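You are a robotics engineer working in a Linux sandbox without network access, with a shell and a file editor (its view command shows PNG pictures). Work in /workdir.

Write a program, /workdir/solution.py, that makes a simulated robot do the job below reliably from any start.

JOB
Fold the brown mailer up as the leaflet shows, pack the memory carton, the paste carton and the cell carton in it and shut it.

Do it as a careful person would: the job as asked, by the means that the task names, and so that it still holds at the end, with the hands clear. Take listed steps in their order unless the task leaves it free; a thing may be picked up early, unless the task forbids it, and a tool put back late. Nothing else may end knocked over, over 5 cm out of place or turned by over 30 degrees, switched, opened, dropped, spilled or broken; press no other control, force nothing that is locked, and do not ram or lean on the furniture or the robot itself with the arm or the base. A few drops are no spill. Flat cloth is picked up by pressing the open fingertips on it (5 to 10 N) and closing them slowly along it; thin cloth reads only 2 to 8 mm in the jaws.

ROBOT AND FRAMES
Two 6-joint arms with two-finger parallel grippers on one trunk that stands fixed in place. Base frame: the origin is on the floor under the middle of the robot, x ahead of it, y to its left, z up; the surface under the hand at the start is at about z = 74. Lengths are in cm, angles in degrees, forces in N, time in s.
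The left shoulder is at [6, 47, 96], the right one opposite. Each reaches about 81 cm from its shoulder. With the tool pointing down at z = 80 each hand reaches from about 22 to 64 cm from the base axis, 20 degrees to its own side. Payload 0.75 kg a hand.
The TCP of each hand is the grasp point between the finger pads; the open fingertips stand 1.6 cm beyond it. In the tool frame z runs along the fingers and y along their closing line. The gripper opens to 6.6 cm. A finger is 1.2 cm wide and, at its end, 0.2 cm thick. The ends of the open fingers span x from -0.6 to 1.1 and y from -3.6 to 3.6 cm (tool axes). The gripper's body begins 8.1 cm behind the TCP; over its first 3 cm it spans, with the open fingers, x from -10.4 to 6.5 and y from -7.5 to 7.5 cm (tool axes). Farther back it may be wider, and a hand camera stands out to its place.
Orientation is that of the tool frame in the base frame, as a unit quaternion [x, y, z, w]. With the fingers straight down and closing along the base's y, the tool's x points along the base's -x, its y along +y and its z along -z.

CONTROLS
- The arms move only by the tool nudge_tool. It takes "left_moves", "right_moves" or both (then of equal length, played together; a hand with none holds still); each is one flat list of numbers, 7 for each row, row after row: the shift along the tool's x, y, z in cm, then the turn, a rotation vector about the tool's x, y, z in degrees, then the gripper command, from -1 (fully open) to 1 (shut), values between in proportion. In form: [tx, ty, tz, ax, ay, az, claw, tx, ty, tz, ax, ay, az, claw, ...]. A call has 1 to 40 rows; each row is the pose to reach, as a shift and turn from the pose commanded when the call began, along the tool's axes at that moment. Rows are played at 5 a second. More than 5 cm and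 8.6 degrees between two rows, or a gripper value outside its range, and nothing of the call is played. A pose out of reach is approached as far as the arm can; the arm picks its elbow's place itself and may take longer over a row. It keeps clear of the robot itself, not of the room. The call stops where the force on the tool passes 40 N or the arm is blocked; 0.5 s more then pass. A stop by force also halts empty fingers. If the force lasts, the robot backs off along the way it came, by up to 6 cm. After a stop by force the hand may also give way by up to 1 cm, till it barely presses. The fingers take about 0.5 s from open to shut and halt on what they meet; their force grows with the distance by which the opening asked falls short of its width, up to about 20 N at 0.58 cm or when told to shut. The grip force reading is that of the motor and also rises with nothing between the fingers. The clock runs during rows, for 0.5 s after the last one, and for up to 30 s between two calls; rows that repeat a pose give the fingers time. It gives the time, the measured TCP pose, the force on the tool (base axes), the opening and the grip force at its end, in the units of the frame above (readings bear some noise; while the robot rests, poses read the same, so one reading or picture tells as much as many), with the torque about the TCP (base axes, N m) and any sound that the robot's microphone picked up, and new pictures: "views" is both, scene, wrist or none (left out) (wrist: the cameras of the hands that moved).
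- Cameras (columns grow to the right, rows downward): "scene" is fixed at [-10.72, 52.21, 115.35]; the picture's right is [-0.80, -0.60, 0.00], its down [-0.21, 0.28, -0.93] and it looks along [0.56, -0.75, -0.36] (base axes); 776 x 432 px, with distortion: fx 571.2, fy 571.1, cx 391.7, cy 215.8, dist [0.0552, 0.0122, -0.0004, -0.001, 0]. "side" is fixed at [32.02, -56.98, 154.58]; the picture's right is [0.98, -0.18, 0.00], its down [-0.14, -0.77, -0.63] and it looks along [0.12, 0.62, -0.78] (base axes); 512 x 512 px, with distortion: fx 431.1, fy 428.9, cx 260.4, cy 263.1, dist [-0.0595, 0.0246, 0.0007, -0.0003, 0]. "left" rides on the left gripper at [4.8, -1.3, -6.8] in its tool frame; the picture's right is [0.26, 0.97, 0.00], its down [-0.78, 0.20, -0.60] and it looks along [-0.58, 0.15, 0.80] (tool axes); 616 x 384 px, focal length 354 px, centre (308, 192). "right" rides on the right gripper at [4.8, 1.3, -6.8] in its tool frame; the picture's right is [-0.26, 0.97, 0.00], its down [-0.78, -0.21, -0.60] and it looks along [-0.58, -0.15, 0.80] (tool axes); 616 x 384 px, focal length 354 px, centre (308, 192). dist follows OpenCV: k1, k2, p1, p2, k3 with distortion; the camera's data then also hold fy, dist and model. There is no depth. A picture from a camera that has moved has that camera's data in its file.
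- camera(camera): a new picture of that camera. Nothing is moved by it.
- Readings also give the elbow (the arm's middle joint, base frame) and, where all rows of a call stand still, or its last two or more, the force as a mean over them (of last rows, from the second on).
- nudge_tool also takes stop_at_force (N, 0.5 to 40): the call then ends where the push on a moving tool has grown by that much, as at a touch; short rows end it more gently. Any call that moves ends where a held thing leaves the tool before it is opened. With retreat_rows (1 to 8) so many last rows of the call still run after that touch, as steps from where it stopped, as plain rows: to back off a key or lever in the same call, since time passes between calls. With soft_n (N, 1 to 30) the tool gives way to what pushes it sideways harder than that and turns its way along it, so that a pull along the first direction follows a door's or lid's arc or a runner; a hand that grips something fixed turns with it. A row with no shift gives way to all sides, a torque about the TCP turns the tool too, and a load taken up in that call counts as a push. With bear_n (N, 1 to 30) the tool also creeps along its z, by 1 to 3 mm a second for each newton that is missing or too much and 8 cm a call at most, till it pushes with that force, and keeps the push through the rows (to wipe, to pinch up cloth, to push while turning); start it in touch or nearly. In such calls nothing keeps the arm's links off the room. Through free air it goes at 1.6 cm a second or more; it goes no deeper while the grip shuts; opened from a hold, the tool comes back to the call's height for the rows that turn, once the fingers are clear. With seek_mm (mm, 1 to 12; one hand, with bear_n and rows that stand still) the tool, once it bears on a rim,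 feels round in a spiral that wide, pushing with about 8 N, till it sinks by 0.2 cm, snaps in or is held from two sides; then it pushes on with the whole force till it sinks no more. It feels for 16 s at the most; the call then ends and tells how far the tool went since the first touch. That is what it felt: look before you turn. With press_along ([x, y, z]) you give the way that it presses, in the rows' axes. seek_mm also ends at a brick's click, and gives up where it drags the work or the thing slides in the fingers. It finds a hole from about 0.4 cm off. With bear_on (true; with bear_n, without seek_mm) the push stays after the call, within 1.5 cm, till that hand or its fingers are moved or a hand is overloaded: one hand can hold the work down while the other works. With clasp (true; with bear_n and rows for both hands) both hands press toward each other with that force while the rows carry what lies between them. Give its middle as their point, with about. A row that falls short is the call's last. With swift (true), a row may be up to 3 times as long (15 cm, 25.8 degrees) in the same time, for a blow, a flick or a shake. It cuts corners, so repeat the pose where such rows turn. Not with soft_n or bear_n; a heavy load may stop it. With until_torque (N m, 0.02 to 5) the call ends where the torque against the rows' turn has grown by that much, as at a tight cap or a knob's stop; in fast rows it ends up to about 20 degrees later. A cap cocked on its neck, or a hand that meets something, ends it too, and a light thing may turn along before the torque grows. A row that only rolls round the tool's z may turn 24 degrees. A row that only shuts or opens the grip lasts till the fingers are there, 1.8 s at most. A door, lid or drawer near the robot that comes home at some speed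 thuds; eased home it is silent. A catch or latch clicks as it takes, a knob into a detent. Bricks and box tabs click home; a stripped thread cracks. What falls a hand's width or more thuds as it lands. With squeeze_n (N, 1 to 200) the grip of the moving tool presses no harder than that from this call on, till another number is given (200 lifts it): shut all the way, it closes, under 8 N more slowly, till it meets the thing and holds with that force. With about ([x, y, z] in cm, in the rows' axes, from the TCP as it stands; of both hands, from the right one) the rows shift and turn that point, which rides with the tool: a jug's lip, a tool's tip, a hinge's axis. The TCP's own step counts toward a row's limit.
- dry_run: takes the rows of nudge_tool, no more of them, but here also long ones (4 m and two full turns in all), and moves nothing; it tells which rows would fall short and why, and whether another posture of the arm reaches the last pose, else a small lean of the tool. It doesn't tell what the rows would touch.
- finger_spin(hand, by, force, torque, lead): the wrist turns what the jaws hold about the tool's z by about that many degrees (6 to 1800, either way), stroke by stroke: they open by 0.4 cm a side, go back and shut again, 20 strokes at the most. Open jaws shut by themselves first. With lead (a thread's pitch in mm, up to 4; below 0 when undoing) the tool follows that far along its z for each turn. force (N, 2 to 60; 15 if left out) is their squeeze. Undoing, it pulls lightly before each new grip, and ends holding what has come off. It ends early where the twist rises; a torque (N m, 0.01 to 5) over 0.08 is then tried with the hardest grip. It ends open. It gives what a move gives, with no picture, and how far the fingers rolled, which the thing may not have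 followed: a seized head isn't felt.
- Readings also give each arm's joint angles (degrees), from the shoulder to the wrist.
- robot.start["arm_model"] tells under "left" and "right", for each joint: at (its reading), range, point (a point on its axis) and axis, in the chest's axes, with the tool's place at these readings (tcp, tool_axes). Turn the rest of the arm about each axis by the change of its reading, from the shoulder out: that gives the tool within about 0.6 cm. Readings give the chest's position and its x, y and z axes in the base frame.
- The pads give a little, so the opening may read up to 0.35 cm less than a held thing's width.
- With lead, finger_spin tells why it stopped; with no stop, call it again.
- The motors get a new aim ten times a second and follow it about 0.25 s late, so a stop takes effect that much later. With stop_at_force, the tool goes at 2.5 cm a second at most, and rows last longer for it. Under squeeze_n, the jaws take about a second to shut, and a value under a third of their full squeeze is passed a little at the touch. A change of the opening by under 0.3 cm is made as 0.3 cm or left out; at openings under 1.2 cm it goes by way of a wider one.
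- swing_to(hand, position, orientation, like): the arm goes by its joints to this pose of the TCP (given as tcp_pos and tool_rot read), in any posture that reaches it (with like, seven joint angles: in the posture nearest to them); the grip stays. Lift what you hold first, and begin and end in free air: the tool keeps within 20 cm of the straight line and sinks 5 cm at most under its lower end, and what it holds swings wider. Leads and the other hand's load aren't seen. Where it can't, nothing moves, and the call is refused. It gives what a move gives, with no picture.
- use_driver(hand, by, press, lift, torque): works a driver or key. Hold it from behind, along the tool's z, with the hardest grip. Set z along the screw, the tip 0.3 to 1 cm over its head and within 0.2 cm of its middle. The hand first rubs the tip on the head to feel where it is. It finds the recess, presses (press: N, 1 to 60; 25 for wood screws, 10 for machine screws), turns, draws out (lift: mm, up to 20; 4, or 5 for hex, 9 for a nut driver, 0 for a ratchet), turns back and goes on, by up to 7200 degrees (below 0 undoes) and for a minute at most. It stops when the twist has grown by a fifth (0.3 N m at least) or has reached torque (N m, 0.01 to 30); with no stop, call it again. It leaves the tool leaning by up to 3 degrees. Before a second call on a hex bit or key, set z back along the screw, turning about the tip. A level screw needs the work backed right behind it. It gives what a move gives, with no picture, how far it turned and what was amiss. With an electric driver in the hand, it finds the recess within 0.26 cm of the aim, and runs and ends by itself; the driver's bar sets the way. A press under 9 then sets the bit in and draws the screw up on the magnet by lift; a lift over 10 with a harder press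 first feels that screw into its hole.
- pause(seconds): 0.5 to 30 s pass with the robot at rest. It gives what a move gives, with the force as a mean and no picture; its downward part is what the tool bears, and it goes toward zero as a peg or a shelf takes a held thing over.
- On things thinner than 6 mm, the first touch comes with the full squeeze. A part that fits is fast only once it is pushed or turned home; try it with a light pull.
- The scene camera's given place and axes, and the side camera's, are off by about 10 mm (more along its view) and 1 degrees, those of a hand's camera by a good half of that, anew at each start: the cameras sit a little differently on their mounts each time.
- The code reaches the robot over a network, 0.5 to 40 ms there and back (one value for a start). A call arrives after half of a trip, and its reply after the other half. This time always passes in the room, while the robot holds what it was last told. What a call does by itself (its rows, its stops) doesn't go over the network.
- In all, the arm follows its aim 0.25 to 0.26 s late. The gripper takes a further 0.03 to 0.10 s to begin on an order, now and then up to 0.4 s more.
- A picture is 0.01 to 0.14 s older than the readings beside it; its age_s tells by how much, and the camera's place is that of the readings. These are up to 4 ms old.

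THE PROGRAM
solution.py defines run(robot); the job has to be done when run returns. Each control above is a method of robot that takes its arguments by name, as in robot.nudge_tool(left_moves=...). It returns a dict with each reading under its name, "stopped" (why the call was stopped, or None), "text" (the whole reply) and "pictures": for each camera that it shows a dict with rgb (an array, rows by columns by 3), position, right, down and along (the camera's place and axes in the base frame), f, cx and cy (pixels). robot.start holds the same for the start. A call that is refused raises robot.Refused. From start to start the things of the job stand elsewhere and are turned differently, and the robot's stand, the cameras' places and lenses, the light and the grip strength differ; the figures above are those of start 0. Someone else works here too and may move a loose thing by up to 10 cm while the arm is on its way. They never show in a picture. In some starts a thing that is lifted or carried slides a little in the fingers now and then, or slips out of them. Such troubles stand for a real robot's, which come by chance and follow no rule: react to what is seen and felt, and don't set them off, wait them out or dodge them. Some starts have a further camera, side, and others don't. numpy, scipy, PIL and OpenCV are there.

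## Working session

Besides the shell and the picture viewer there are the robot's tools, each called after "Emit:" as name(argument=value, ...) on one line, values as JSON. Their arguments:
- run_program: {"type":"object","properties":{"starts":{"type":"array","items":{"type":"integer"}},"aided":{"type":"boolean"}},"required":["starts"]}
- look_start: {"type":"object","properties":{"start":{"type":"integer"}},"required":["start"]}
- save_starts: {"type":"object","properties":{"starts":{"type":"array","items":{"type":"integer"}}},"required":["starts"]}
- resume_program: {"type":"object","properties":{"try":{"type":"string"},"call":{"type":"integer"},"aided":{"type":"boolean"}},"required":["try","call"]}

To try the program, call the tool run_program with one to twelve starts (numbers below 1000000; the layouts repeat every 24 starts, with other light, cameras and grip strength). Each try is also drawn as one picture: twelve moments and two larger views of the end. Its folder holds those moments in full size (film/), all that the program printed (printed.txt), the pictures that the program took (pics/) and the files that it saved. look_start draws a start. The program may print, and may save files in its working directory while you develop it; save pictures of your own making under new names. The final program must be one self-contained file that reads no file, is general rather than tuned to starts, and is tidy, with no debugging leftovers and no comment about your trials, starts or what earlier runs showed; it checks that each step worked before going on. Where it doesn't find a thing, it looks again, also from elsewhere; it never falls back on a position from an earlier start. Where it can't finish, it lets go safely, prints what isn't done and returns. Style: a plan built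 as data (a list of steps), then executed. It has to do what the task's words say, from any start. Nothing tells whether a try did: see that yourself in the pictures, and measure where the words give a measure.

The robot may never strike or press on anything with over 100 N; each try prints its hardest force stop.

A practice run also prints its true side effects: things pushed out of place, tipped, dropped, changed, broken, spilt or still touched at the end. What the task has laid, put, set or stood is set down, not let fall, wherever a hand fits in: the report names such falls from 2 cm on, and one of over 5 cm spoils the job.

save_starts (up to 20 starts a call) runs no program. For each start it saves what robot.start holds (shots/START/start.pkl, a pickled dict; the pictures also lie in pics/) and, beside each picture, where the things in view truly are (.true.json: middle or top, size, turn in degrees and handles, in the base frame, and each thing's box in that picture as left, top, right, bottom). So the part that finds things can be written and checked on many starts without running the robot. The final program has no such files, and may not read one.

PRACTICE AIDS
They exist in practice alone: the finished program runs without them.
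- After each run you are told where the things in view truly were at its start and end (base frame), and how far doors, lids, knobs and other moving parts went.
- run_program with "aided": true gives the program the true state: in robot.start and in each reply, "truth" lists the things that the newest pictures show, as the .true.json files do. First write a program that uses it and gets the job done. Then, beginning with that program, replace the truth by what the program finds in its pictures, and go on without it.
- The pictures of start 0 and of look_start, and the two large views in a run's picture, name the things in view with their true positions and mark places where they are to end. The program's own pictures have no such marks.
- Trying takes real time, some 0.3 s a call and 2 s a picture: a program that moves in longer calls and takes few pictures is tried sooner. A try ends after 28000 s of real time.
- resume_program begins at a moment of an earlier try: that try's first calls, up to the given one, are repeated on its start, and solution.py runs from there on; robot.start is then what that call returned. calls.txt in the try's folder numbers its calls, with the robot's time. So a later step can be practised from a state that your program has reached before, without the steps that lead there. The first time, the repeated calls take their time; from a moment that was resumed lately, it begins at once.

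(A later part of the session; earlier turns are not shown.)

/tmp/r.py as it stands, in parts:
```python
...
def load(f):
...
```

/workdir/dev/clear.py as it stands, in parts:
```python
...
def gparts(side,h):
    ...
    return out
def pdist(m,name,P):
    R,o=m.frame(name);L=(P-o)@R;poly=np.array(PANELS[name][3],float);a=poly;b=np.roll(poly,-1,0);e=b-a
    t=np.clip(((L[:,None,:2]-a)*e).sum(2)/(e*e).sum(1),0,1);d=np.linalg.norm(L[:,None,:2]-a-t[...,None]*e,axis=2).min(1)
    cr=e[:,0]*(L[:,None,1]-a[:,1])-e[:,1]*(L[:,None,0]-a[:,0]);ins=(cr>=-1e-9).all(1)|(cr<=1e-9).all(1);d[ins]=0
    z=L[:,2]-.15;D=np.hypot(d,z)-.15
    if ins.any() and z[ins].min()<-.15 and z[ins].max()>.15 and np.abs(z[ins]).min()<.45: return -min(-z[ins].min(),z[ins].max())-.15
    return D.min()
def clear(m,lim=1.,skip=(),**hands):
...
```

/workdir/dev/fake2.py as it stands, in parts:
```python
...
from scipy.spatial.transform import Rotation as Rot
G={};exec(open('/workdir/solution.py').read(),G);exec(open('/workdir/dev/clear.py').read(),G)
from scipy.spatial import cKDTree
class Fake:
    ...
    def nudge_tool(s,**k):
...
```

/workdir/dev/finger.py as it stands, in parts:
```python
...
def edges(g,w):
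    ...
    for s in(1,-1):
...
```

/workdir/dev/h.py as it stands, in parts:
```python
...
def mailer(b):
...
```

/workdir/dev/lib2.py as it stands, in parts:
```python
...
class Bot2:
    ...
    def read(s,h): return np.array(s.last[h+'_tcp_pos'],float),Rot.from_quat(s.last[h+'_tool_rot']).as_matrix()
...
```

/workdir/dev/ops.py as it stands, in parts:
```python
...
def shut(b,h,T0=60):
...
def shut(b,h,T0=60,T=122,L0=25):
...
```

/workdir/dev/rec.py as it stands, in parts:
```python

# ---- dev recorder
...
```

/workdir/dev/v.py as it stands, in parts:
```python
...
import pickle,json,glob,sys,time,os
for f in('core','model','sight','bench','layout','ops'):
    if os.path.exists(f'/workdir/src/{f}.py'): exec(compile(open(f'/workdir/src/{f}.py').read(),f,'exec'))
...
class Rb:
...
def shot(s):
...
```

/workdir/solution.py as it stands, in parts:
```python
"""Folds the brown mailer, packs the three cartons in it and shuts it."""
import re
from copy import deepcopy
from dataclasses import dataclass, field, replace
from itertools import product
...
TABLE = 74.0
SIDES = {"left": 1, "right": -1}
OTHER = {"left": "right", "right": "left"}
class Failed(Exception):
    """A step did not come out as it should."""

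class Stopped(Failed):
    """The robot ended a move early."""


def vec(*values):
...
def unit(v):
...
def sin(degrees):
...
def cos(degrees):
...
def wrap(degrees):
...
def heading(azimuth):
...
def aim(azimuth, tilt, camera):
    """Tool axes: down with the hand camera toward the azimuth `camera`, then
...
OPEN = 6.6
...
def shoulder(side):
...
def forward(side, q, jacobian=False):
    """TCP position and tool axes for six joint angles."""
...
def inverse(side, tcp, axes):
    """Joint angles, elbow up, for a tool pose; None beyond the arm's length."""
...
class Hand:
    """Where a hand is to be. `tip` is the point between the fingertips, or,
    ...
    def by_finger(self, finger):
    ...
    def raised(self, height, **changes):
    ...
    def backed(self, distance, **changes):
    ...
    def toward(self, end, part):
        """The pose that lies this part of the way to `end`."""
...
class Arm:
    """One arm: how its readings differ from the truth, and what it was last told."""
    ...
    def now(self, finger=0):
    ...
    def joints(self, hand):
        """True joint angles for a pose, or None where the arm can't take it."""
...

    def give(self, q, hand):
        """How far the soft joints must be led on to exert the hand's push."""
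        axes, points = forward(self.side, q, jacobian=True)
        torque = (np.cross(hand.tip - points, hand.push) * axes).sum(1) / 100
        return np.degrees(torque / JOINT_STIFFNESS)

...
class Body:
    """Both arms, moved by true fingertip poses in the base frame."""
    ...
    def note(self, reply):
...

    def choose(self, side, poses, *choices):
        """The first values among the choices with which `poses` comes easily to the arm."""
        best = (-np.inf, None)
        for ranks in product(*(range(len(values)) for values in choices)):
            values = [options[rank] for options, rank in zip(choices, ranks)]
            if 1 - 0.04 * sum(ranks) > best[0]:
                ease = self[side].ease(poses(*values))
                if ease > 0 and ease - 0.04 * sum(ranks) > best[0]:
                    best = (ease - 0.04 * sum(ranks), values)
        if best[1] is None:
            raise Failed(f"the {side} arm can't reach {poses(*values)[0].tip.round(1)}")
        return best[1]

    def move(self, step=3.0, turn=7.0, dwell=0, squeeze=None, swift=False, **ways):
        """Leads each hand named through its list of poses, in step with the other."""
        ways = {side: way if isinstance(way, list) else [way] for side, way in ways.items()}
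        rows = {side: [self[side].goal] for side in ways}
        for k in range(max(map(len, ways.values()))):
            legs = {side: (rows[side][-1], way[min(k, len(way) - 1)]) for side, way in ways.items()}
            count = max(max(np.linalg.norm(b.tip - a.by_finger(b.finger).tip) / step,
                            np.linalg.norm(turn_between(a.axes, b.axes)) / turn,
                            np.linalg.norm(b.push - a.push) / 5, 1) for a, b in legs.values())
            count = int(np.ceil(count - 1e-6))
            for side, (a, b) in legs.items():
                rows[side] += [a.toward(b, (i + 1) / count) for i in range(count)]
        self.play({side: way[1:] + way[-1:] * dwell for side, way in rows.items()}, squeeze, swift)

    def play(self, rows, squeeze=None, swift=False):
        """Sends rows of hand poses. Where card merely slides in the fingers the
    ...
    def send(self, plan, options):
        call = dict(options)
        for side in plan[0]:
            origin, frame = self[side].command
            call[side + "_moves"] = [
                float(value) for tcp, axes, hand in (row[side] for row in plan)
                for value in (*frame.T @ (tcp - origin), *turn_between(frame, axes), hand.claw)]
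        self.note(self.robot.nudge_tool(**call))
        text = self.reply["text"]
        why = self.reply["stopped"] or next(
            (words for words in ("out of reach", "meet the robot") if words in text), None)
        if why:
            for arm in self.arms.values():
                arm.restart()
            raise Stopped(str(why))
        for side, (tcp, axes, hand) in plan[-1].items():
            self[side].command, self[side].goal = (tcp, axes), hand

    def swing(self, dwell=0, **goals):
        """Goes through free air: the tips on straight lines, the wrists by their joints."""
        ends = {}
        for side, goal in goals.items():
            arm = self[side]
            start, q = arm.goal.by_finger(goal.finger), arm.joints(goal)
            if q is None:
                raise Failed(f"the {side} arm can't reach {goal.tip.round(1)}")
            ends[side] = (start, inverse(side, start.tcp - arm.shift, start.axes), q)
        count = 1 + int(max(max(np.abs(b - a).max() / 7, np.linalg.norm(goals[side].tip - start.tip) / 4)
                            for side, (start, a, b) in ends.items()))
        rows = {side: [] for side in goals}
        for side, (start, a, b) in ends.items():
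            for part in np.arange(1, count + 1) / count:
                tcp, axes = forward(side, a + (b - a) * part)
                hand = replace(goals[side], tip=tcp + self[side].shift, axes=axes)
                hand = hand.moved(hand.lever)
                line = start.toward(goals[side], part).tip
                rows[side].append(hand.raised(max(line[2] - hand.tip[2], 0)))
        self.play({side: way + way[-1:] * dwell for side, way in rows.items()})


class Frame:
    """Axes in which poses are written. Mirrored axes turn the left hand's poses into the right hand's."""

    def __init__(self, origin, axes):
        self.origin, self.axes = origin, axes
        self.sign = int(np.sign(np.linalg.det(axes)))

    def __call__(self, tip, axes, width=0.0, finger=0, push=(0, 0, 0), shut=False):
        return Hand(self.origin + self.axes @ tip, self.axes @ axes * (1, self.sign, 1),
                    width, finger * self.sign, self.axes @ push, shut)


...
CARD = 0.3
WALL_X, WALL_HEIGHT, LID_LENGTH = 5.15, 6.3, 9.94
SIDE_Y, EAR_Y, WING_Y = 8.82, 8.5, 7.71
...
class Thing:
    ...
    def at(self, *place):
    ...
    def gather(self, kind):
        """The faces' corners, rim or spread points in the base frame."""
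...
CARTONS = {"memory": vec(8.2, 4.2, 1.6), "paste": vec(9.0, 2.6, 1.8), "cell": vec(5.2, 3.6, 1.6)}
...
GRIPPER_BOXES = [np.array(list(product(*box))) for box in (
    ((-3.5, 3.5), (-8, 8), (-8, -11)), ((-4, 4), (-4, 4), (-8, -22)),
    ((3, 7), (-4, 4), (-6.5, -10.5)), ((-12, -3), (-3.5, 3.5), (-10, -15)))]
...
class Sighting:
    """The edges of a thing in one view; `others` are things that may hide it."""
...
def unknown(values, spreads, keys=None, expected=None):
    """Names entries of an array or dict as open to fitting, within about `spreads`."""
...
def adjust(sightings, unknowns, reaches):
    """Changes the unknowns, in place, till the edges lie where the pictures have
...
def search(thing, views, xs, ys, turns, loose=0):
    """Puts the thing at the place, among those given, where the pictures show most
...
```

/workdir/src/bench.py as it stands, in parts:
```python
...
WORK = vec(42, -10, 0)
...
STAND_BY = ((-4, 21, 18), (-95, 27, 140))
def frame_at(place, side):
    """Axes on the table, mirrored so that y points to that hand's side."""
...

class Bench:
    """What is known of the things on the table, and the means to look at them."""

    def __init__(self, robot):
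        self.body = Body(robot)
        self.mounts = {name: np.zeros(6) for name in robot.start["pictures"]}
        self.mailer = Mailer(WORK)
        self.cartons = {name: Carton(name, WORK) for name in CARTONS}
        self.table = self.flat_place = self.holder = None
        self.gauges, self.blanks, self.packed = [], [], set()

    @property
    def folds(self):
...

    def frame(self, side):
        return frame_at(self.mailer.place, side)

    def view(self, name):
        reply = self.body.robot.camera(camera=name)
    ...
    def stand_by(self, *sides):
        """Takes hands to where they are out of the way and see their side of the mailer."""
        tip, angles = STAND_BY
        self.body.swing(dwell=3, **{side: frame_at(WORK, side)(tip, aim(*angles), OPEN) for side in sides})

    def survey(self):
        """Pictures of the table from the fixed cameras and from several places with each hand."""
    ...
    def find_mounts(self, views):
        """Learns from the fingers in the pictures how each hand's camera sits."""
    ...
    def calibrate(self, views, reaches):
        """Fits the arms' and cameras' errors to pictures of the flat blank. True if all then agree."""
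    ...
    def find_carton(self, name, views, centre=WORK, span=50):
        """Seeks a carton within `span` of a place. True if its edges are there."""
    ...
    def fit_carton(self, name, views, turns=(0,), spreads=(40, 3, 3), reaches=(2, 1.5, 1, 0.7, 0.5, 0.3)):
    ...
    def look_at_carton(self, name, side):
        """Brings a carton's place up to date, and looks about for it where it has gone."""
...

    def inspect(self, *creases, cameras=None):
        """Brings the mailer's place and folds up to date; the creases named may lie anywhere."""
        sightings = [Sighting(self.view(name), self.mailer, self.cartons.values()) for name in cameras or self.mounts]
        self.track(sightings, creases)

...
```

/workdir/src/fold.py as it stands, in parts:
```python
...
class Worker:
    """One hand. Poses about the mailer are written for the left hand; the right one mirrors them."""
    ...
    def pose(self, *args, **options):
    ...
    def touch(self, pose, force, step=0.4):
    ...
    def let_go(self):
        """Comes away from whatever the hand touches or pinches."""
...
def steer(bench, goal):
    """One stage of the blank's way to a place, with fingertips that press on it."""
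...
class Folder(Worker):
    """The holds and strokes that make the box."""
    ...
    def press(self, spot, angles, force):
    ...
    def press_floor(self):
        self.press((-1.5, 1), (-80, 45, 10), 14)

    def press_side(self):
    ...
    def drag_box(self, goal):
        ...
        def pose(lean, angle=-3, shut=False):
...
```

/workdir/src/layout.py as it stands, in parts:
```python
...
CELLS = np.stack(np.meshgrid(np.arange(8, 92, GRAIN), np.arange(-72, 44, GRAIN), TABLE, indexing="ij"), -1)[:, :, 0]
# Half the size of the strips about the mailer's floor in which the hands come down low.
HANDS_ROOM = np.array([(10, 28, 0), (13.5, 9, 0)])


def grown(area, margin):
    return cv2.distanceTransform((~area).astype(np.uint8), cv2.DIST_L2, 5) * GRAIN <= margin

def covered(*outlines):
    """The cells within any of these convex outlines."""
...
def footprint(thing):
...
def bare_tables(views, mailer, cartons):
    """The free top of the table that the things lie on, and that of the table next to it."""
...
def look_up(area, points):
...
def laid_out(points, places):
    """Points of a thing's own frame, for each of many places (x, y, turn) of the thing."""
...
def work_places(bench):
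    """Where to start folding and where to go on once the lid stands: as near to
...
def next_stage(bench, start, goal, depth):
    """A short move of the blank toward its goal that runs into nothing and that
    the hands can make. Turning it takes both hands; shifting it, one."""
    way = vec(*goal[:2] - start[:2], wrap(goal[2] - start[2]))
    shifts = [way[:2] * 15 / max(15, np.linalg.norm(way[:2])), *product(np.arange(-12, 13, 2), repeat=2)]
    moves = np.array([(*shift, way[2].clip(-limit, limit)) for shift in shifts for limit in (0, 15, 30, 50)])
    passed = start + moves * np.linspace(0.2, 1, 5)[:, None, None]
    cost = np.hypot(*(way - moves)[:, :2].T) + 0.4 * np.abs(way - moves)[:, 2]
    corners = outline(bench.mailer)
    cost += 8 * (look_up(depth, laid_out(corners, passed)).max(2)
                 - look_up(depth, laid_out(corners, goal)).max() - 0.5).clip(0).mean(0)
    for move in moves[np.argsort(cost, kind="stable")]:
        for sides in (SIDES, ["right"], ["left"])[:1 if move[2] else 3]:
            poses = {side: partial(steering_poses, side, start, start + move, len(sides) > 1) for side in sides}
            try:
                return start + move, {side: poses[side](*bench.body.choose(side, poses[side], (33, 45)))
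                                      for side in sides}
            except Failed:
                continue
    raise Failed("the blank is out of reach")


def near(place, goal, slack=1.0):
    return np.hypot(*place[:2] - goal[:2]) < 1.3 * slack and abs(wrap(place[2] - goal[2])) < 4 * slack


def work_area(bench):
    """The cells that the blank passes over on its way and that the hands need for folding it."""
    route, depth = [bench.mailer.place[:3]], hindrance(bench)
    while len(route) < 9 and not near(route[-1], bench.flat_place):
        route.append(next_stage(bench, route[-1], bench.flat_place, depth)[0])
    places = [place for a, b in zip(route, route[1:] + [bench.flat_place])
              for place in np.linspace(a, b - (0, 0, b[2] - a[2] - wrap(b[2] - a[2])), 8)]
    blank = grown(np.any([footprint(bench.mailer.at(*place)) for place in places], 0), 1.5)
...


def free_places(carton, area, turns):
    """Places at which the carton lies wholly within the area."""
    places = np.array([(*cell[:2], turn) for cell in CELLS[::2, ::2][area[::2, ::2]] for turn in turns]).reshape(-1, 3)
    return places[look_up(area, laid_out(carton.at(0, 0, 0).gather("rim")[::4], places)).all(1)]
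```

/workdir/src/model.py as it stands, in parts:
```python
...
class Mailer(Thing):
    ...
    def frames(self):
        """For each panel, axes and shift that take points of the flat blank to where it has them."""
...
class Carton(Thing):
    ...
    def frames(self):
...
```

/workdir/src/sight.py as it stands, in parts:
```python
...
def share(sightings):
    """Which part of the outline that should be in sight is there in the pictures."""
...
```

```bash
cd /workdir; python3 - <<'E'
import re
p='src/core.py';s=open(p).read()
a=s.index('    def swing(self, dwell=0');b=s.index('class Frame:')
s=s[:a]+'''    def swing(self, dwell=0, **goals):
        """Takes each hand named through free air to its goal."""
        count = max(len(self[side].flight(self[side].goal, goal)) for side, goal in goals.items())
        rows = {side: self[side].flight(self[side].goal, goal, count) for side, goal in goals.items()}
        self.play({side: way + way[-1:] * dwell for side, way in rows.items()})


'''+s[b:]
s=s.replace('''    def give(self, q, hand):''','''    def flight(self, start, goal, count=None):
        """Poses from start to goal by way of the joints, never below the tip's straight line."""
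        start, last = start.by_finger(goal.finger), self.joints(goal)
        first = inverse(self.side, start.tcp - self.shift, start.axes)
        if first is None or last is None:
            raise Failed(f"the {self.side} arm can't reach {goal.tip.round(1)}")
        count = count or 1 + int(max(np.abs(last - first).max() / 7, np.linalg.norm(goal.tip - start.tip) / 4))
        poses = []
        for part in np.arange(1, count + 1) / count:
            tcp, axes = forward(self.side, first + (last - first) * part)
            hand = replace(goal, tip=tcp + self.shift, axes=axes)
            hand = hand.moved(hand.lever)
            poses.append(hand.raised(max(start.toward(goal, part).tip[2] - hand.tip[2], 0)))
        return poses

    def give(self, q, hand):''')
a=s.index('    def choose(self');b=s.index('    def move(self')
s=s[:a]+'''    def choose(self, side, poses, *choices, room=lambda hands: 1):
        """The first values among the choices with which `poses` comes easily to the arm.
        `room` rates the poses' distance from other things as Arm.ease does the joints'."""
        best = (-np.inf, None)
        for ranks in product(*(range(len(values)) for values in choices)):
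            values, handicap = [options[rank] for options, rank in zip(choices, ranks)], 0.04 * sum(ranks)
            if 1 - handicap > best[0]:
                ease = self[side].ease(hands := poses(*values))
                if ease > 0 and (ease := min(ease, room(hands))) > 0 and ease - handicap > best[0]:
                    best = (ease - handicap, values)
        if best[1] is None:
            raise Failed(f"the {side} arm can't reach {hands[-1].tip.round(1)}")
        return best[1]

'''+s[b:]
s=s.replace('''        self.note(self.robot.nudge_tool(**call))
''','''        try:
            self.note(self.robot.nudge_tool(**call))
        except self.robot.Refused as refusal:
            raise Failed(str(refusal)) from refusal
''')
open(p,'w').write(s)

p='src/bench.py';s=open(p).read()
s=s.replace('''        self.table = self.flat_place = self.holder = None
        self.gauges, self.blanks, self.packed = [], [], set()
''','''        self.table = self.tables = self.flat_place = self.box_place = self.holder = None
        self.gauges, self.blanks = [], []
        self.locked, self.packed = set(), set()
''')
s=s.replace('''    def frame(self, side):
        return frame_at(self.mailer.place, side)

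''','')
a=s.index('    def inspect(self')
s=s[:a]+'''    def inspect(self, expected=(), cameras=None):
        """Brings the mailer's place and folds up to date. The creases that have been
        worked are given with what is expected of them; they may lie anywhere."""
        self.folds.update(expected)
        self.track([self.view(name) for name in cameras or self.mounts], list(expected))

    def confirm(self, *sides):
        """A last look before a hand touches the mailer."""
        before = self.mailer.place.copy()
        self.inspect(cameras=(*sides, "scene"))
        if not near(self.mailer.place, before):
            raise Failed("the mailer has been moved")

    def track(self, views, creases):
        sightings = [Sighting(view, self.mailer, self.cartons.values()) for view in views]
        adjust(sightings, unknown(self.mailer.place, (3, 3, 10)), (3, 2, 1.5, 1, 0.6, 0.4))
        if share(sightings) < 0.5:
            raise Failed("the mailer isn't where it should be")
'''
s=s.replace('''class Bench:''','''def near(place, goal, slack=1.0):
    return np.hypot(*place[:2] - goal[:2]) < 1.3 * slack and abs(wrap(place[2] - goal[2])) < 4 * slack


class Bench:''')
open(p,'w').write(s)

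p='src/layout.py';s=open(p).read()
a=s.index('def near(place');b=s.index('def work_area')
s=s[:a]+s[b:]
s+='''

def clearance(hands, points, load=0.0):
    """How far the hand, with a load of this length in its jaws, stays from the points."""
    least = np.inf
    for hand in hands:
        half, local = hand.width / 2, (points - hand.tcp) @ hand.axes
        boxes = [*(vec(x, half + y, 1) * ((-1, -1, z), (1, 1, z + length)) for x, y, z, length in FINGER_TIERS),
                 ((-load / 2, -half, 0), (load / 2, half, 2 if load else 0)), *(box[[0, -1]] for box in GRIPPER_BOXES)]
        low, high = np.min(boxes, 1)[:, None], np.max(boxes, 1)[:, None]
        least = min(least, np.linalg.norm(local - local.clip(low, high), axis=2).min(initial=np.inf))
    return least
'''
s=s.replace('''HANDS_ROOM = np.array([(10, 28, 0), (13.5, 9, 0)])
''','''HANDS_ROOM = np.array([(10, 28, 0), (13.5, 9, 0)])

# The fingers as three boxes in the tool's axes: half their width, their thickness, where they begin, their length.
FINGER_TIERS = ((1, 0.9, 0, 1.6), (1.7, 1.9, -2.5, 2.5), (3, 2.8, -8, 5.5))
''')
s=s.replace('''    places = np.array([(*cell[:2], turn) for cell in CELLS[::2, ::2][area[::2, ::2]] for turn in turns]).reshape(-1, 3)
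''','''    places = np.array([(*cell[:2], turn) for cell in CELLS[::3, ::3][area[::3, ::3]] for turn in turns]).reshape(-1, 3)
''')
open(p,'w').write(s)
E
cat > src/pack.py <<'E'


# ---------------------------------------------------------------- moving the cartons

# Where each carton lies in the box: y, and by how much the hand leans off the side wall.
SLOTS = {"memory": (-4.1, -12), "paste": (0.3, 0), "cell": (4.4, 12)}
LEANS = (15, 8, 0, -10, 25, -20, 35, -30, 45, -40)
PACKING_LEANS = (15, 20, 11)
CARRY_HEIGHT, RIM_HEIGHT = 3.2, 7.6

# Ways round the standing lid, in the mailer's frame.
DETOURS = (None, (5, 25), (-9, 18), (-9, -18), (5, -25), (-14, 0))


def grip(carton, lean, flip, spare=0.0):
    """Jaws across the carton's width, leaning along its length; open by `spare`, or shut."""
    tip = carton.origin + carton.axes @ (heading(flip) * 0.6 * sin(lean) / cos(lean) + (0, 0, 0.35))
    return Hand(tip, carton.axes @ aim(flip, lean, flip), min(carton.size[1] + spare, OPEN), shut=not spare)


class Packer(Worker):
    """The moves of a hand with a carton."""

    def room(self, name, load=0.0):
        """Rates poses by their distance from the mailer and the other cartons."""
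        things = [self.bench.mailer] + [carton for carton in self.bench.cartons.values() if carton.name != name]
        points = np.vstack([thing.gather("rim")[::2] for thing in things] + [self.bench.mailer.gather("spread")])
        points = points[points[:, 2] > TABLE + 0.6]
        return lambda hands: clearance(hands, points, load) - 0.2

    def can_grip(self, carton, lean, flip, room, margin=0.15):
        hand = grip(carton, lean, flip, 2.2)
        poses = [hand, hand.raised(RIM_HEIGHT)]
        return self.arm.ease(poses) > margin and room(poses) > margin

    def grips(self, carton, room, leans=LEANS, margin=0.15):
        return (way for way in product(leans, (0, 180)) if self.can_grip(carton, *way, room, margin))

    def travel(self, goal, room, heights=(0, 6, 14), dwell=0):
        """Swings to a pose, round or over the mailer where that is in the way."""
        start = self.arm.goal

        def stations(height, detour, part):
            ends = [start.raised(height), goal.raised(max(start.tip[2] + height - goal.tip[2], 0) if height else 0)]
            if detour:
                spot = self.bench.mailer.origin + self.bench.mailer.axes @ vec(*detour, 0)
                ends.insert(1, replace(ends[0].toward(ends[1], part), tip=vec(*spot[:2], max(end.tip[2] for end in ends))))
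            return ends + [goal] if height else ends[1:]

        def poses(*way):
            stops = [start, *stations(*way)]
            if self.arm.ease(stops[1:-1]) < 0:
                return stops
            return [hand for a, b in zip(stops, stops[1:]) for hand in self.arm.flight(a, b)]

        *stops, last = stations(*self.choose(poses, heights, DETOURS, (0.5, 0, 1), room=room))
        for stop in stops:
            self.swing(stop)
        self.swing(last, dwell)

    def come_to(self, name, hand):
        """Hovers over a pose at the carton, and makes sure that the carton is still there."""
        carton = self.bench.cartons[name]
        before, room = carton.place.copy(), self.room(name)

        def hover(ahead, height):
            return [hand.moved(hand.axes[:, 0] * (ahead, ahead, 0)).backed(3).raised(height)]

        self.travel(*hover(*self.choose(hover, (2.5, 0), (4, 2), room=room)), room, dwell=3)
        self.bench.look_at_carton(name, self.side)
        if not near(carton.place, before - (0, 0, 180 * round((before[2] - carton.place[2]) / 180), 0, 0, 0), 2):
            raise Failed(f"the {name} carton has been moved")

    def feel_grip(self, carton):
        if abs(self.arm.width - carton.size[1] + 0.1) > 0.5:
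            raise Failed(f"the {carton.name} carton isn't between the fingers")

    def pick(self, name, lean, flip, height):
        carton = self.bench.cartons[name]
        self.come_to(name, grip(carton, lean, flip, 2.2))
        self.move(grip(carton, lean, flip, 2.2).raised(2.5), dwell=1)
        self.move(grip(carton, lean, flip, 2.2), step=0.8, dwell=1)
        self.move(grip(carton, lean, flip), dwell=4)
        self.feel_grip(carton)
        self.body.carrying = True
        self.move(grip(carton, lean, flip).raised(height), step=1.5, dwell=1)
        self.feel_grip(carton)

    def put_down(self, hand, spare):
        self.move(hand.raised(0.8), step=1.5)
        self.move(hand.pushing(3), step=0.4, dwell=2)
        self.body.carrying = False
        self.move(hand.opened(min(hand.width + spare, OPEN)), dwell=3)

    @contextmanager
    def carrying(self, name, lean, flip, height):
        """Picks a carton up, and puts it back if it can't be brought to its place."""
        carton = self.bench.cartons[name]
        try:
            self.pick(name, lean, flip, height)
            origin = carton.at(*carton.place)
            yield
        except Failed:
            if self.body.carrying and abs(self.arm.width - carton.size[1]) < 0.6:
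                home = grip(origin, lean, flip)
                self.move(replace(self.arm.goal, shut=True).raised(max(TABLE + height - self.arm.goal.tip[2], 0)))
                self.swing(home.raised(height))
                self.put_down(home, 2.2)
                carton.place[:] = origin.place
            raise
        finally:
            self.body.carrying = False

    def leave(self, name):
        """Rises from a carton that has been let go, sees how it lies, and stands by."""
        hand = self.arm.goal
        self.move(hand.backed(3), hand.backed(4).raised(4.5), step=1.5, dwell=2)
        self.bench.look_at_carton(name, self.side)
        self.travel(stand_by_pose(self.side), self.room(name))

    def carry(self, name, way, place):
        carton = self.bench.cartons[name]
        hand = grip(carton.at(*place), *way)
        with self.carrying(name, *way, CARRY_HEIGHT):
            self.travel(hand.raised(CARRY_HEIGHT), self.room(name, carton.size[0]), heights=(0,))
            self.feel_grip(carton)
            self.put_down(hand, 2.2)
        carton.place[:3] = place
        self.leave(name)

    def sliding_poses(self, carton, place, lean):
        out = carton.origin - shoulder(self.side)
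        azimuth = np.degrees(np.arctan2(out[1], out[0]))
        return [Hand(vec(*spot, TABLE + carton.size[2]), aim(azimuth, lean, azimuth + 180))
                for spot in (carton.place[:2], place[:2])]

    def slide(self, name, lean, place):
        """Draws a carton over the table with the shut fingers pressing on its top."""
        carton = self.bench.cartons[name]
        self.come_to(name, self.sliding_poses(carton, place, lean)[0].opened(OPEN))
        start, end = self.sliding_poses(carton, place, lean)
        self.touch(start, 6)
        self.move(*(replace(hand, push=2.5 * unit(end.tip - start.tip) - (0, 0, 6)) for hand in (start, end)), step=1, dwell=1)
        self.move(end.pushing(6), end.raised(1.5))
        carton.place[:3] = place
        self.move(end.raised(2.5).opened(OPEN))
        self.leave(name)

    def pack(self, name, way):
        """Lowers a carton into its slot, close to the back wall so that the tuck will pass."""
        bench, carton = self.bench, self.bench.cartons[name]
        y, roll = SLOTS[name]

        def lying(x, height=0.0):
            spot = bench.mailer.origin + bench.mailer.axes @ vec(x, y, 0)
            return carton.at(*spot[:2], bench.mailer.place[2], CARD + height + carton.size[1] / 2 * abs(sin(roll)), 0, roll)

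        home = min(WALL_X - CARD / 2 - carton.size[0] / 2, 1.0)
        with self.carrying(name, *way, RIM_HEIGHT):
            self.travel(grip(lying(-2, RIM_HEIGHT), way[0], 0), self.room(name, carton.size[0]), heights=(0,), dwell=3)
            self.feel_grip(carton)
            carton.place[:] = lying(-2, RIM_HEIGHT).place
            bench.look_at_load(name, self.side)
            bench.inspect(cameras=[camera for camera in bench.mounts if camera != OTHER[self.side]])
            slid = self.arm.now().tip - grip(carton, way[0], 0).tip

            def hand(x, height=0.0):
                return grip(lying(x, height), way[0], 0).moved(slid)

            self.move(hand(home - 0.3, RIM_HEIGHT), step=1, dwell=2)
            self.move(hand(home - 0.3, 2), hand(home + 0.3, 1), step=1)
            self.feel_grip(carton)
            self.put_down(hand(home + 0.2), 0.7)
        carton.place[:] = (*lying(home).place[:3], CARD, 0, 0)
        loose = self.arm.goal
        self.move(loose.backed(3), loose.backed(9), loose.backed(10).opened(OPEN), step=1.5, dwell=2)
        bench.inspect(cameras=[camera for camera in bench.mounts if camera != OTHER[self.side]])
        bench.look_at_carton(name, self.side)
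        self.travel(stand_by_pose(self.side), self.room(name))


def open_table(bench, name, margin):
    """The cells at least `margin` from the other cartons, and clear of the mailer and the table's edges."""
    others = covered(*(carton.gather("corners") for carton in bench.cartons.values() if carton.name != name))
    return ~grown(~bench.tables, 1) & ~grown(others, margin) & ~grown(footprint(bench.mailer), 1.5)


def relocate(bench, packers, name, area, suits=lambda carton: True):
    """Carries a carton to a place in the area that suits; or, if no hand can
    grip it where it lies, slides it to where one can."""
    carton, room = bench.cartons[name], packers[0].room(name)
    ways = [(packer, way) for packer in packers for way in list(packer.grips(carton, room))[:4]]
    places = free_places(carton, area & open_table(bench, name, 3.5), carton.place[2] + np.arange(-180, 180, 20))
    cost = np.linalg.norm((places - carton.place[:3]) * (1, 1, 0.05), axis=1) + 30 * ~look_up(bench.table, places)
    for place in places[np.argsort(cost)] if ways else ():
        moved = carton.at(*place)
        for packer, way in ways:
            if packer.can_grip(moved, *way, room, 0.3) and suits(moved):
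                return packer.carry(name, way, place)
    lane = open_table(bench, name, 1) | grown(footprint(carton), 1)
    places, rim = free_places(carton, lane, carton.place[2:3]), carton.at(0, 0, 0).gather("rim")[::4]
    places = places[look_up(lane, laid_out(rim, np.linspace(carton.place[:3], places, 12))).all((0, 2))]
    for leans, place in product((LEANS[:4], LEANS), sorted(places, key=lambda place: np.hypot(*place[:2] - carton.place[:2]))):
        if np.hypot(*place[:2] - carton.place[:2]) > 2 and any(any(packer.grips(carton.at(*place), room, leans, 0.6)) for packer in packers):
            for packer in packers:
                with suppress(Unreachable):
                    lean, = packer.choose(partial(packer.sliding_poses, carton, place), (30, 40, 50, 57), room=room)
                    return packer.slide(name, lean, place)
    raise Failed(f"no hand can move the {name} carton")
E
cat > src/plan.py <<'E'


# ---------------------------------------------------------------- the plan

@dataclass
class Step:
    """`act` is tried till `done` holds; the steps that it needs are seen to before each try."""
    what: str
    act: Callable
    done: Callable
    needs: tuple = ()
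    tries: int = 3


def take_stock(bench):
    """Finds the blank and the cartons, learns the robot's errors from them and chooses where to work."""
    views = bench.survey()
    bench.find_mounts(views)
    search(bench.mailer, views, np.arange(24, 68, 2), np.arange(-48, 20, 2), np.arange(0, 360, 10))
    if not bench.calibrate(views, (6, 5, 4, 3, 2, 1.5, 1, 0.7, 0.5, 0.4)):
        raise Failed("the blank isn't in sight")
    for name in CARTONS:
        if not bench.find_carton(name, views):
            raise Failed(f"the {name} carton isn't in sight")
    bench.table, bench.tables = bare_tables(views, bench.mailer, bench.cartons.values())
    bench.flat_place, bench.box_place = work_places(bench)


def measure_up(bench):
    """Learns the robot's errors anew at the place where it will fold."""
    if not bench.calibrate(bench.survey(), (2, 1.5, 1, 0.7, 0.5, 0.4)):
        raise Failed("the blank isn't in sight")


def in_box(bench, name):
    corners = (bench.cartons[name].gather("corners") - bench.mailer.origin) @ bench.mailer.axes
    return (np.abs(corners) < (WALL_X + 0.5, SIDE_Y, WALL_HEIGHT)).all()


def make_plan(bench):
    folders = {side: Folder(bench, side) for side in SIDES}
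    packers = [Packer(bench, side) for side in ("right", "left")]
    left, right, packer = folders["left"], folders["right"], packers[0]

    def folded(*marks):
        """Whether any of the creases, given with an angle each, has passed it."""
        return lambda: any(bench.folds[name] > angle for name, angle in marks)

    hands_off = Step("let go of the mailer", partial(release, bench), lambda: not bench.holder)

    def in_the_way():
        area = work_area(bench)
        return [name for name, carton in bench.cartons.items() if (footprint(carton) & area).any()]

    def clear_one():
        names, area = in_the_way(), ~grown(work_area(bench), 1)
        for name in names:
            with suppress(Unreachable):
                return relocate(bench, packers, name, area)
        raise Failed("the cartons can't be moved out of the way")

    def placed(goal, slack):
        """The step that keeps the mailer at the place that `goal` gives."""
        def act():
            if bench.folds["front wall"] < 60:
                steer(bench, goal())
            else:
                folders["left" if bench.mailer.place[1] > WORK[1] + 3 else "right"].drag_box(goal())

        return Step("bring the mailer to its place", act, lambda: near(bench.mailer.place, goal(), slack), (hands_off,), 9)

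    at_flat_place, at_box_place = placed(lambda: bench.flat_place, 1.8), placed(lambda: bench.box_place, 1.8)

    def held(folder, way, place=at_box_place):
        return Step("hold the mailer", partial(folder.hold, way), lambda: bench.holder == (folder, way), (place,))

    def steadied(side):
        return held(folders[OTHER[side]], Folder.pinch_wall)

    ears_bent = {end: Step(f"bend up the {end} ear", partial(right.scoop_ear, end),
                           folded((f"right {end} ear", 10), (f"{end} wall", 17)), (hands_off, at_flat_place))
                 for end in ENDS}
    walls_lifted = {end: Step(f"lift the {end} wall", partial(right.lift_wall, end), folded((f"{end} wall", 17)),
                              (ears_bent[end], held(left, Folder.press_floor, at_flat_place)))
                    for end in ENDS}

    def ear_in(side, end):
        return Step(f"fold the {side} {end} ear in", partial(folders[side].fold_ear, end),
                    folded((f"{side} {end} ear", 76), (f"{side} outer wall", 15)), (steadied(side),))

    def side_wall(side):
        folder, outer = folders[side], f"{side} outer wall"
        lifted = Step(f"lift the {side} side", folder.lift_side, folded((outer, 18)), (steadied(side),))
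        upright = Step("set the back wall upright", partial(folder.sweep_back, 92, 3),
                       folded(("back wall", 82)), (steadied(side),))
        rolled = Step(f"roll the {side} side wall over", folder.roll_side,
                      lambda: bench.folds[outer] > 80 and bench.folds[f"{side} wall top"] > 50,
                      (lifted, upright, steadied(side)))
        return Step(f"lock the {side} side wall", folder.seat_side, lambda: side in bench.locked, (rolled,))

    def packing_grip(carton):
        return next(packer.grips(carton, packer.room(carton.name), PACKING_LEANS), None)

    def packed(name):
        carton = bench.cartons[name]

        def bring():
            room = packer.room(name)
            relocate(bench, packers, name, bench.table, lambda moved: any(packer.grips(moved, room, PACKING_LEANS, 0.5)))

        at_hand = Step(f"bring the {name} carton to hand", bring, lambda: packing_grip(carton), (), 6)
        return Step(f"pack the {name} carton", lambda: packer.pack(name, packing_grip(carton)),
                    partial(in_box, bench, name), (hands_off, at_box_place, at_hand), 6)

    tuck_bent = Step("bend the tuck", right.fold_tuck, folded(("tuck", 40)), (hands_off, at_box_place))
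    return [
        Step("find the things", partial(take_stock, bench), lambda: bench.table is not None),
        Step("move the cartons out of the way", clear_one, lambda: not in_the_way(), tries=14),
        placed(lambda: bench.flat_place, 1),
        Step("measure up", partial(measure_up, bench), lambda: len(bench.blanks) > 1),
        *ears_bent.values(),
        *walls_lifted.values(),
        Step("raise the back wall", right.sweep_back, folded(("back wall", 77)),
             (held(left, Folder.press_side, at_flat_place),)),
        at_box_place,
        Step("raise the front wall", right.sweep_front, folded(("front wall", 74)), (held(left, Folder.press_side),)),
        ear_in("left", "back"), ear_in("left", "front"), ear_in("right", "front"), ear_in("right", "back"),
        side_wall("right"), side_wall("left"),
        *map(packed, CARTONS),
        *(Step(f"bend the {side} wing in", folders[side].fold_wing, folded((f"{side} wing", 88)), (steadied(side),))
          for side in ("right", "left")),
        tuck_bent,
        Step("shut the lid", right.shut_lid, folded(("lid", 85)), (tuck_bent, hands_off)),
    ]


def recover(bench):
    """Lets go of everything, last with the hand that holds the mailer, and looks at what there is."""
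    holding, bench.holder = bench.holder and bench.holder[0].side, None
    for side in sorted(SIDES, key=lambda side: side == holding):
        with suppress(Failed):
            Worker(bench, side).let_go()
    if bench.table is not None:
        with suppress(Failed):
            bench.inspect()


def achieve(bench, step):
    """Does a step and what it needs. False if it can't be done."""
    for _ in range(step.tries):
        if step.done():
            return True
        if not all(achieve(bench, need) for need in step.needs):
            return False
        try:
            if not step.done():
                step.act()
        except Failed as trouble:
            print(f"Trouble with '{step.what}': {trouble}.")
            recover(bench)
    return step.done()


def run(robot):
    bench = Bench(robot)
    plan = make_plan(bench)
    for index, step in enumerate(plan):
        if not achieve(bench, step):
            recover(bench)
            print("Not done:", "; ".join(later.what for later in plan[index:]))
            return
    print("The mailer is folded, packed and shut.")
E
python3 - <<'E'
p='/workdir/src/core.py';s=open(p).read()
s=s.replace("import re\nfrom copy","import re\nfrom contextlib import contextmanager, suppress\nfrom copy")
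s=s.replace('''class Stopped(Failed):''','''class Unreachable(Failed):
    """No way was found to make a move."""


class Stopped(Failed):''')
s=s.replace('''raise Failed(f"the {side} arm can't reach {hands''','''raise Unreachable(f"the {side} arm can't reach {hands''')
open(p,'w').write(s)
p='/workdir/src/bench.py';s=open(p).read()
s=s.replace('''def near(place''','''def stand_by_pose(side):
    """Where a hand is out of the way and sees its side of the mailer."""
    tip, angles = STAND_BY
    return frame_at(WORK, side)(tip, aim(*angles), OPEN)


def near(place''')
s=s.replace('''        """Takes hands to where they are out of the way and see their side of the mailer."""
        tip, angles = STAND_BY
        self.body.swing(dwell=3, **{side: frame_at(WORK, side)(tip, aim(*angles), OPEN) for side in sides})
''','''        self.body.swing(dwell=3, **{side: stand_by_pose(side) for side in sides})
''')
s=s.replace('''    def inspect(self''','''    def look_at_load(self, name, side):
        """Sees how a carton sits in the fingers."""
        if not self.fit_carton(name, [self.view(side)], spreads=(3, 1, 1, 0.7, 8, 2)):
            raise Failed(f"the {name} carton doesn't sit well in the fingers")

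    def inspect(self''')
open(p,'w').write(s)
p='/workdir/src/pack.py';s=open(p).read()
s=s.replace('''raise Failed(f"no hand can''','''raise Unreachable(f"no hand can''')
open(p,'w').write(s)
p='/workdir/src/layout.py';s=open(p).read()
s=s.replace('except Failed:','except Unreachable:')
open(p,'w').write(s)
E
sed -i "s/for f in('core','model','sight','bench','layout','ops')/for f in('core','model','sight','bench','layout','fold','pack','plan')/" dev/v.py
cat > dev/x.sh <<'E'
#!/bin/bash
# x.sh [job.py ...]: solution = src/* (+ recorder + jobs)
cd /workdir; cat src/{core,model,sight,bench,layout,fold,pack,plan}.py > solution.py
if [ -n "$1" ]; then cat dev/rec.py "$@" >> solution.py; fi
E
python3 - <<'E'
exec(open('/workdir/dev/v.py').read())
D=pickle.load(open('/tmp/D.pkl','rb'));print(list(D));B,V,T=D[1];print(B.__dict__.keys(),len(V))
E
```

```text
['r0', 'r21', 'r3', 'r15', 0, 1, 2, 3, 4, 5, 6, 7, 8, 9, 10, 11, 12, 13, 14, 15, 16, 17, 18, 19, 20, 21, 22, 23]
dict_keys(['body', 'mounts', 'mailer', 'cartons', 'gauges', 'blanks']) 4
```

```bash
cd /workdir; cat > dev/sim.py <<'E'
# kinematic dry run of the whole plan: python3 dev/sim.py [-v] starts...
exec(open('/workdir/dev/v.py').read())
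_c=open('/workdir/dev/clear.py').read();exec(_c[:_c.index('def pdist')])
from scipy.spatial import cKDTree
import inspect as _i,io,contextlib
D=pickle.load(open('/tmp/D.pkl','rb'));VERB='-v' in sys.argv
def where(): return '/'.join(f.function for f in _i.stack(0)[::-1] if f.filename in('fold','pack','plan') and f.function not in('achieve','move','<lambda>','act','hold','swing','press'))
def one(s):
    B,V,T=D[s];B.holder=None;B.locked=set();B.table,B.tables=bare_tables(V,B.mailer,B.cartons.values());B.flat_place,B.box_place=work_places(B)
    B.blanks=B.blanks[:1] or [B.mailer.at(*B.mailer.place[:3])];out=[];st=dict(rows=0,calls=0,looks=0);seen=set()
    def warn(*a):
        k=(where(),a[0],a[1] if isinstance(a[1],str) else 0)
        if k not in seen: seen.add(k);out.append(f'[{k[0]} '+' '.join(map(str,a))+']')
    def send(b,plan,opt):
        st['rows']+=len(plan)+2.5;st['calls']+=1;free=any(f.function=='swing' for f in _i.stack(0))
        pts=np.vstack([B.mailer.gather('rim'),B.mailer.gather('spread')]);pts=pts[pts[:,2]>74.6]
        names=np.array([n for n in B.mailer.frames()])
        for row in plan[::-2]:
            H={h:row[h][2] if h in row else b[h].goal for h in SIDES}
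            if VERB:
                G={h:gparts(h,H[h]) for h in H};d=cKDTree(np.vstack(list(G['left'].values()))).query(np.vstack(list(G['right'].values())),distance_upper_bound=4)[0].min()
                if d<3: warn('ARMS',round(d,1))
            for h in row:
                e=b[h].ease([H[h]])
                if e<0: warn('ease',h,round(e,2))
                if VERB and free and len(pts):
                    d=cKDTree(pts).query(np.vstack(list(G[h].values())))[0].min()
                    if d<.8: warn('near',h,round(d,1))
                if 'Packer' not in where() and not any(k in where() for k in('pack','relocate')):
                    c=clearance([H[h]],np.vstack([c.gather('rim') for n,c in B.cartons.items() if not in_box(B,n)]+[np.zeros((1,3))]))
                    if c<.7: warn('carton',h,round(c,1))
        for h,(t,a,g) in plan[-1].items(): b[h].command=b[h].read=(t,a);b[h].goal=g;b[h].width=g.width
        if 'roll_side' in where(): b.clicks+=1
    Body.send=send;Body.wait=lambda b,t:st.update(rows=st['rows']+5*t)
    Bench.view=lambda b,n:st.update(looks=st['looks']+1);Bench.track=lambda *a:None;Bench.look_at_carton=Bench.look_at_load=lambda b,n,h:b.view(h)
    Bench.calibrate=lambda b,*a:b.blanks.append(0) or True
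    def logged(name):
        f=ORIG[name]
        def g(w,n,*a):
            if not VERB or 1: out.append(f"{w.side[0]}{name}:{n[0]}{a[0]}"+(f'>{a[1].round().astype(int).tolist()}' if len(a)>1 else ''))
            return f(w,n,*a)
        setattr(Packer,name,g)
    for n in ORIG: logged(n)
    t0=time.time();B.stand_by(*SIDES);o=io.StringIO()
    with contextlib.redirect_stdout(o):
        for step in make_plan(B):
            if not achieve(B,step): out.append('FAILED '+step.what);break
    return f"{s} {B.flat_place[:2]} {st['rows']/5:.0f}s {st['calls']}c {st['looks']}p cpu{time.time()-t0:.0f} "+' '.join(out).replace(', ',',')+' '+' | '.join(dict.fromkeys(o.getvalue().splitlines()))
ORIG={n:getattr(Packer,n) for n in('carry','slide','pack')}
from multiprocessing import Pool
S=[a if a[0]=='r' else int(a) for a in sys.argv[1:] if a!='-v'] or [f'r{s}' if s in(0,3,15,21) else s for s in range(24)]
with Pool(min(len(S),os.cpu_count())) as P:
    for r in P.imap(one,S): print(r,flush=True)
E
nproc; time OMP_NUM_THREADS=1 python3 dev/sim.py -v 20
```

```text
2
20 [ 42. -10.] 160s 65c 57p cpu8 lcarry:m(15,0)>[42,22,9] lcarry:c(15,180)>[56,9,107] FAILED lift the back wall Trouble with 'hold the mailer': the left arm can't reach [40.5 -9.  75.6].
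real	0m11.422s
user	0m8.382s
sys	0m3.033s
```

```bash
cd /workdir; cat > /tmp/a.py <<'E'
exec(open('/workdir/dev/v.py').read())
d,T=shot(20);b=Body(Rb(d))
for x,y in((42,-10),(42.5,-11),(42,-15),(34,-7),(34,-14),(42,-7),(44,-12)):
  print((x,y),end=' ')
  for ang in((-80,45,10),(-80,45,20),(-80,45,0),(-80,45,-10),(-75,45,-10),(-70,48,-10),(-80,52,-15),(-80,45,180)):
    h=frame_at((x,y,0),'left')((-1.5,1,.35),aim(*ang));q=inverse('left',h.tcp,h.axes)
    print(None if q is None else q[[2,5]].round(), round(b['left'].ease([h]),1),end=' | ')
  print()
E
python3 /tmp/a.py
```

```text
(42, -10) [  72. -171.] 0.0 | [  72. -161.] 0.5 | [ 73. 179.] -0.3 | [ 73. 169.] 0.1 | [ 75. 168.] 0.2 | [ 78. 144.] 0.4 | [ 77. 133.] -0.2 | [71.  0.] 0.9 | 
(42.5, -11) [  68. -165.] 0.3 | [  68. -155.] 0.7 | [  68. -176.] -0.1 | [ 68. 174.] -0.1 | [ 70. 174.] -0.1 | [ 74. 155.] 0.4 | [ 73. 139.] -0.2 | [67.  6.] 0.9 | 
(42, -15) [  55. -148.] 0.7 | [  55. -138.] 0.7 | [  55. -158.] 0.5 | [  56. -169.] 0.1 | [  58. -165.] 0.3 | [  62. -172.] -0.0 | [ 62. 157.] -0.2 | [54. 22.] 0.6 | 
(34, -7) [ 95. 152.] 0.6 | [ 95. 162.] 0.4 | [ 95. 142.] 0.6 | [ 95. 131.] 0.6 | [ 96. 118.] 0.3 | [99. 83.] -0.0 | [98. 99.] -0.2 | [ 94. -36.] 0.7 | 
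(34, -14) [  76. -164.] 0.3 | [  76. -154.] 0.6 | [  76. -175.] -0.1 | [ 76. 175.] -0.1 | [ 77. 179.] -0.3 | [ 80. 130.] -0.2 | [ 81. 122.] -0.2 | [75.  6.] 0.6 | 
(42, -7) [ 81. 176.] -0.2 | [  80. -173.] -0.1 | [ 81. 166.] 0.2 | [ 81. 156.] 0.6 | [ 83. 151.] 0.8 | [ 86. 124.] 0.4 | [ 85. 123.] -0.2 | [ 79. -12.] 0.9 | 
(44, -12) [  61. -158.] 0.5 | [  61. -148.] 0.9 | [  61. -169.] 0.1 | [  61. -179.] -0.3 | [  64. -178.] -0.2 | [ 68. 169.] 0.1 | [ 67. 148.] -0.2 | [60. 12.] 0.9 | 
```

```bash
cd /workdir; python3 - <<'E'
p='/workdir/src/fold.py';s=open(p).read()
s=s.replace('''        self.press((-1.5, 1), (-80, 45, 10), 14)
''','''        """Bears on the floor with the hand turned so that both walls can rise beside it."""
        def poses(camera):
            return [self.pose((-1.5, 1, z), aim(-80, 45, camera)) for z in (0.35, 6)]

        self.press((-1.5, 1), (-80, 45, *self.choose(poses, (15, 25, 0, 35, -12, 45))), 14)
''')
open(p,'w').write(s)
E
time OMP_NUM_THREADS=1 python3 dev/sim.py -v 20 18
```

```text
20 [ 42. -10.] 702s 270c 153p cpu51 lcarry:m(15,0)>[42,22,9] lcarry:c(15,180)>[56,9,107] [sweep_front ARMS 2.4] lcarry:m(15,0)>[34,12,49] rpack:m(20,0) [pack/carrying/pick/come_to/travel ARMS 0.1] [pack/carrying/pick ARMS 1.3] [pack/carrying ARMS 0.2] [pack/carrying/put_down ARMS 1.7] [recover/let_go ARMS 2.1] [recover/let_go carton right 0.0] [recover/let_go near right 0.6] rpack:m(20,0) rpack:m(20,0) rpack:m(20,0) rpack:m(20,0) rpack:m(20,0) FAILED pack the memory carton Trouble with 'pack the memory carton': the right arm can't reach [ 40.2 -14.   82.7].
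18 [ 39. -12.] 718s 296c 188p cpu38 rcarry:m(8,180)>[65,-34,245] rcarry:p(-10,180)>[64,-45,10] [clear_one/relocate/carry/carrying/pick/come_to/travel ARMS 0.1] [clear_one/relocate/carry/carrying/pick ARMS 0.3] rslide:c30>[52,-8,105] rcarry:c(15,0)>[70,-51,25] [sweep_front ARMS 2.4] rpack:m(15,180) [recover/let_go carton right 0.0] rpack:m(15,180) rpack:m(15,180) rpack:m(15,180) rpack:m(15,180) rpack:m(15,180) FAILED pack the memory carton Trouble with 'pack the memory carton': the right arm can't reach [ 40.2 -14.   82.7].
real	0m55.253s
user	1m27.212s
sys	0m5.468s
```

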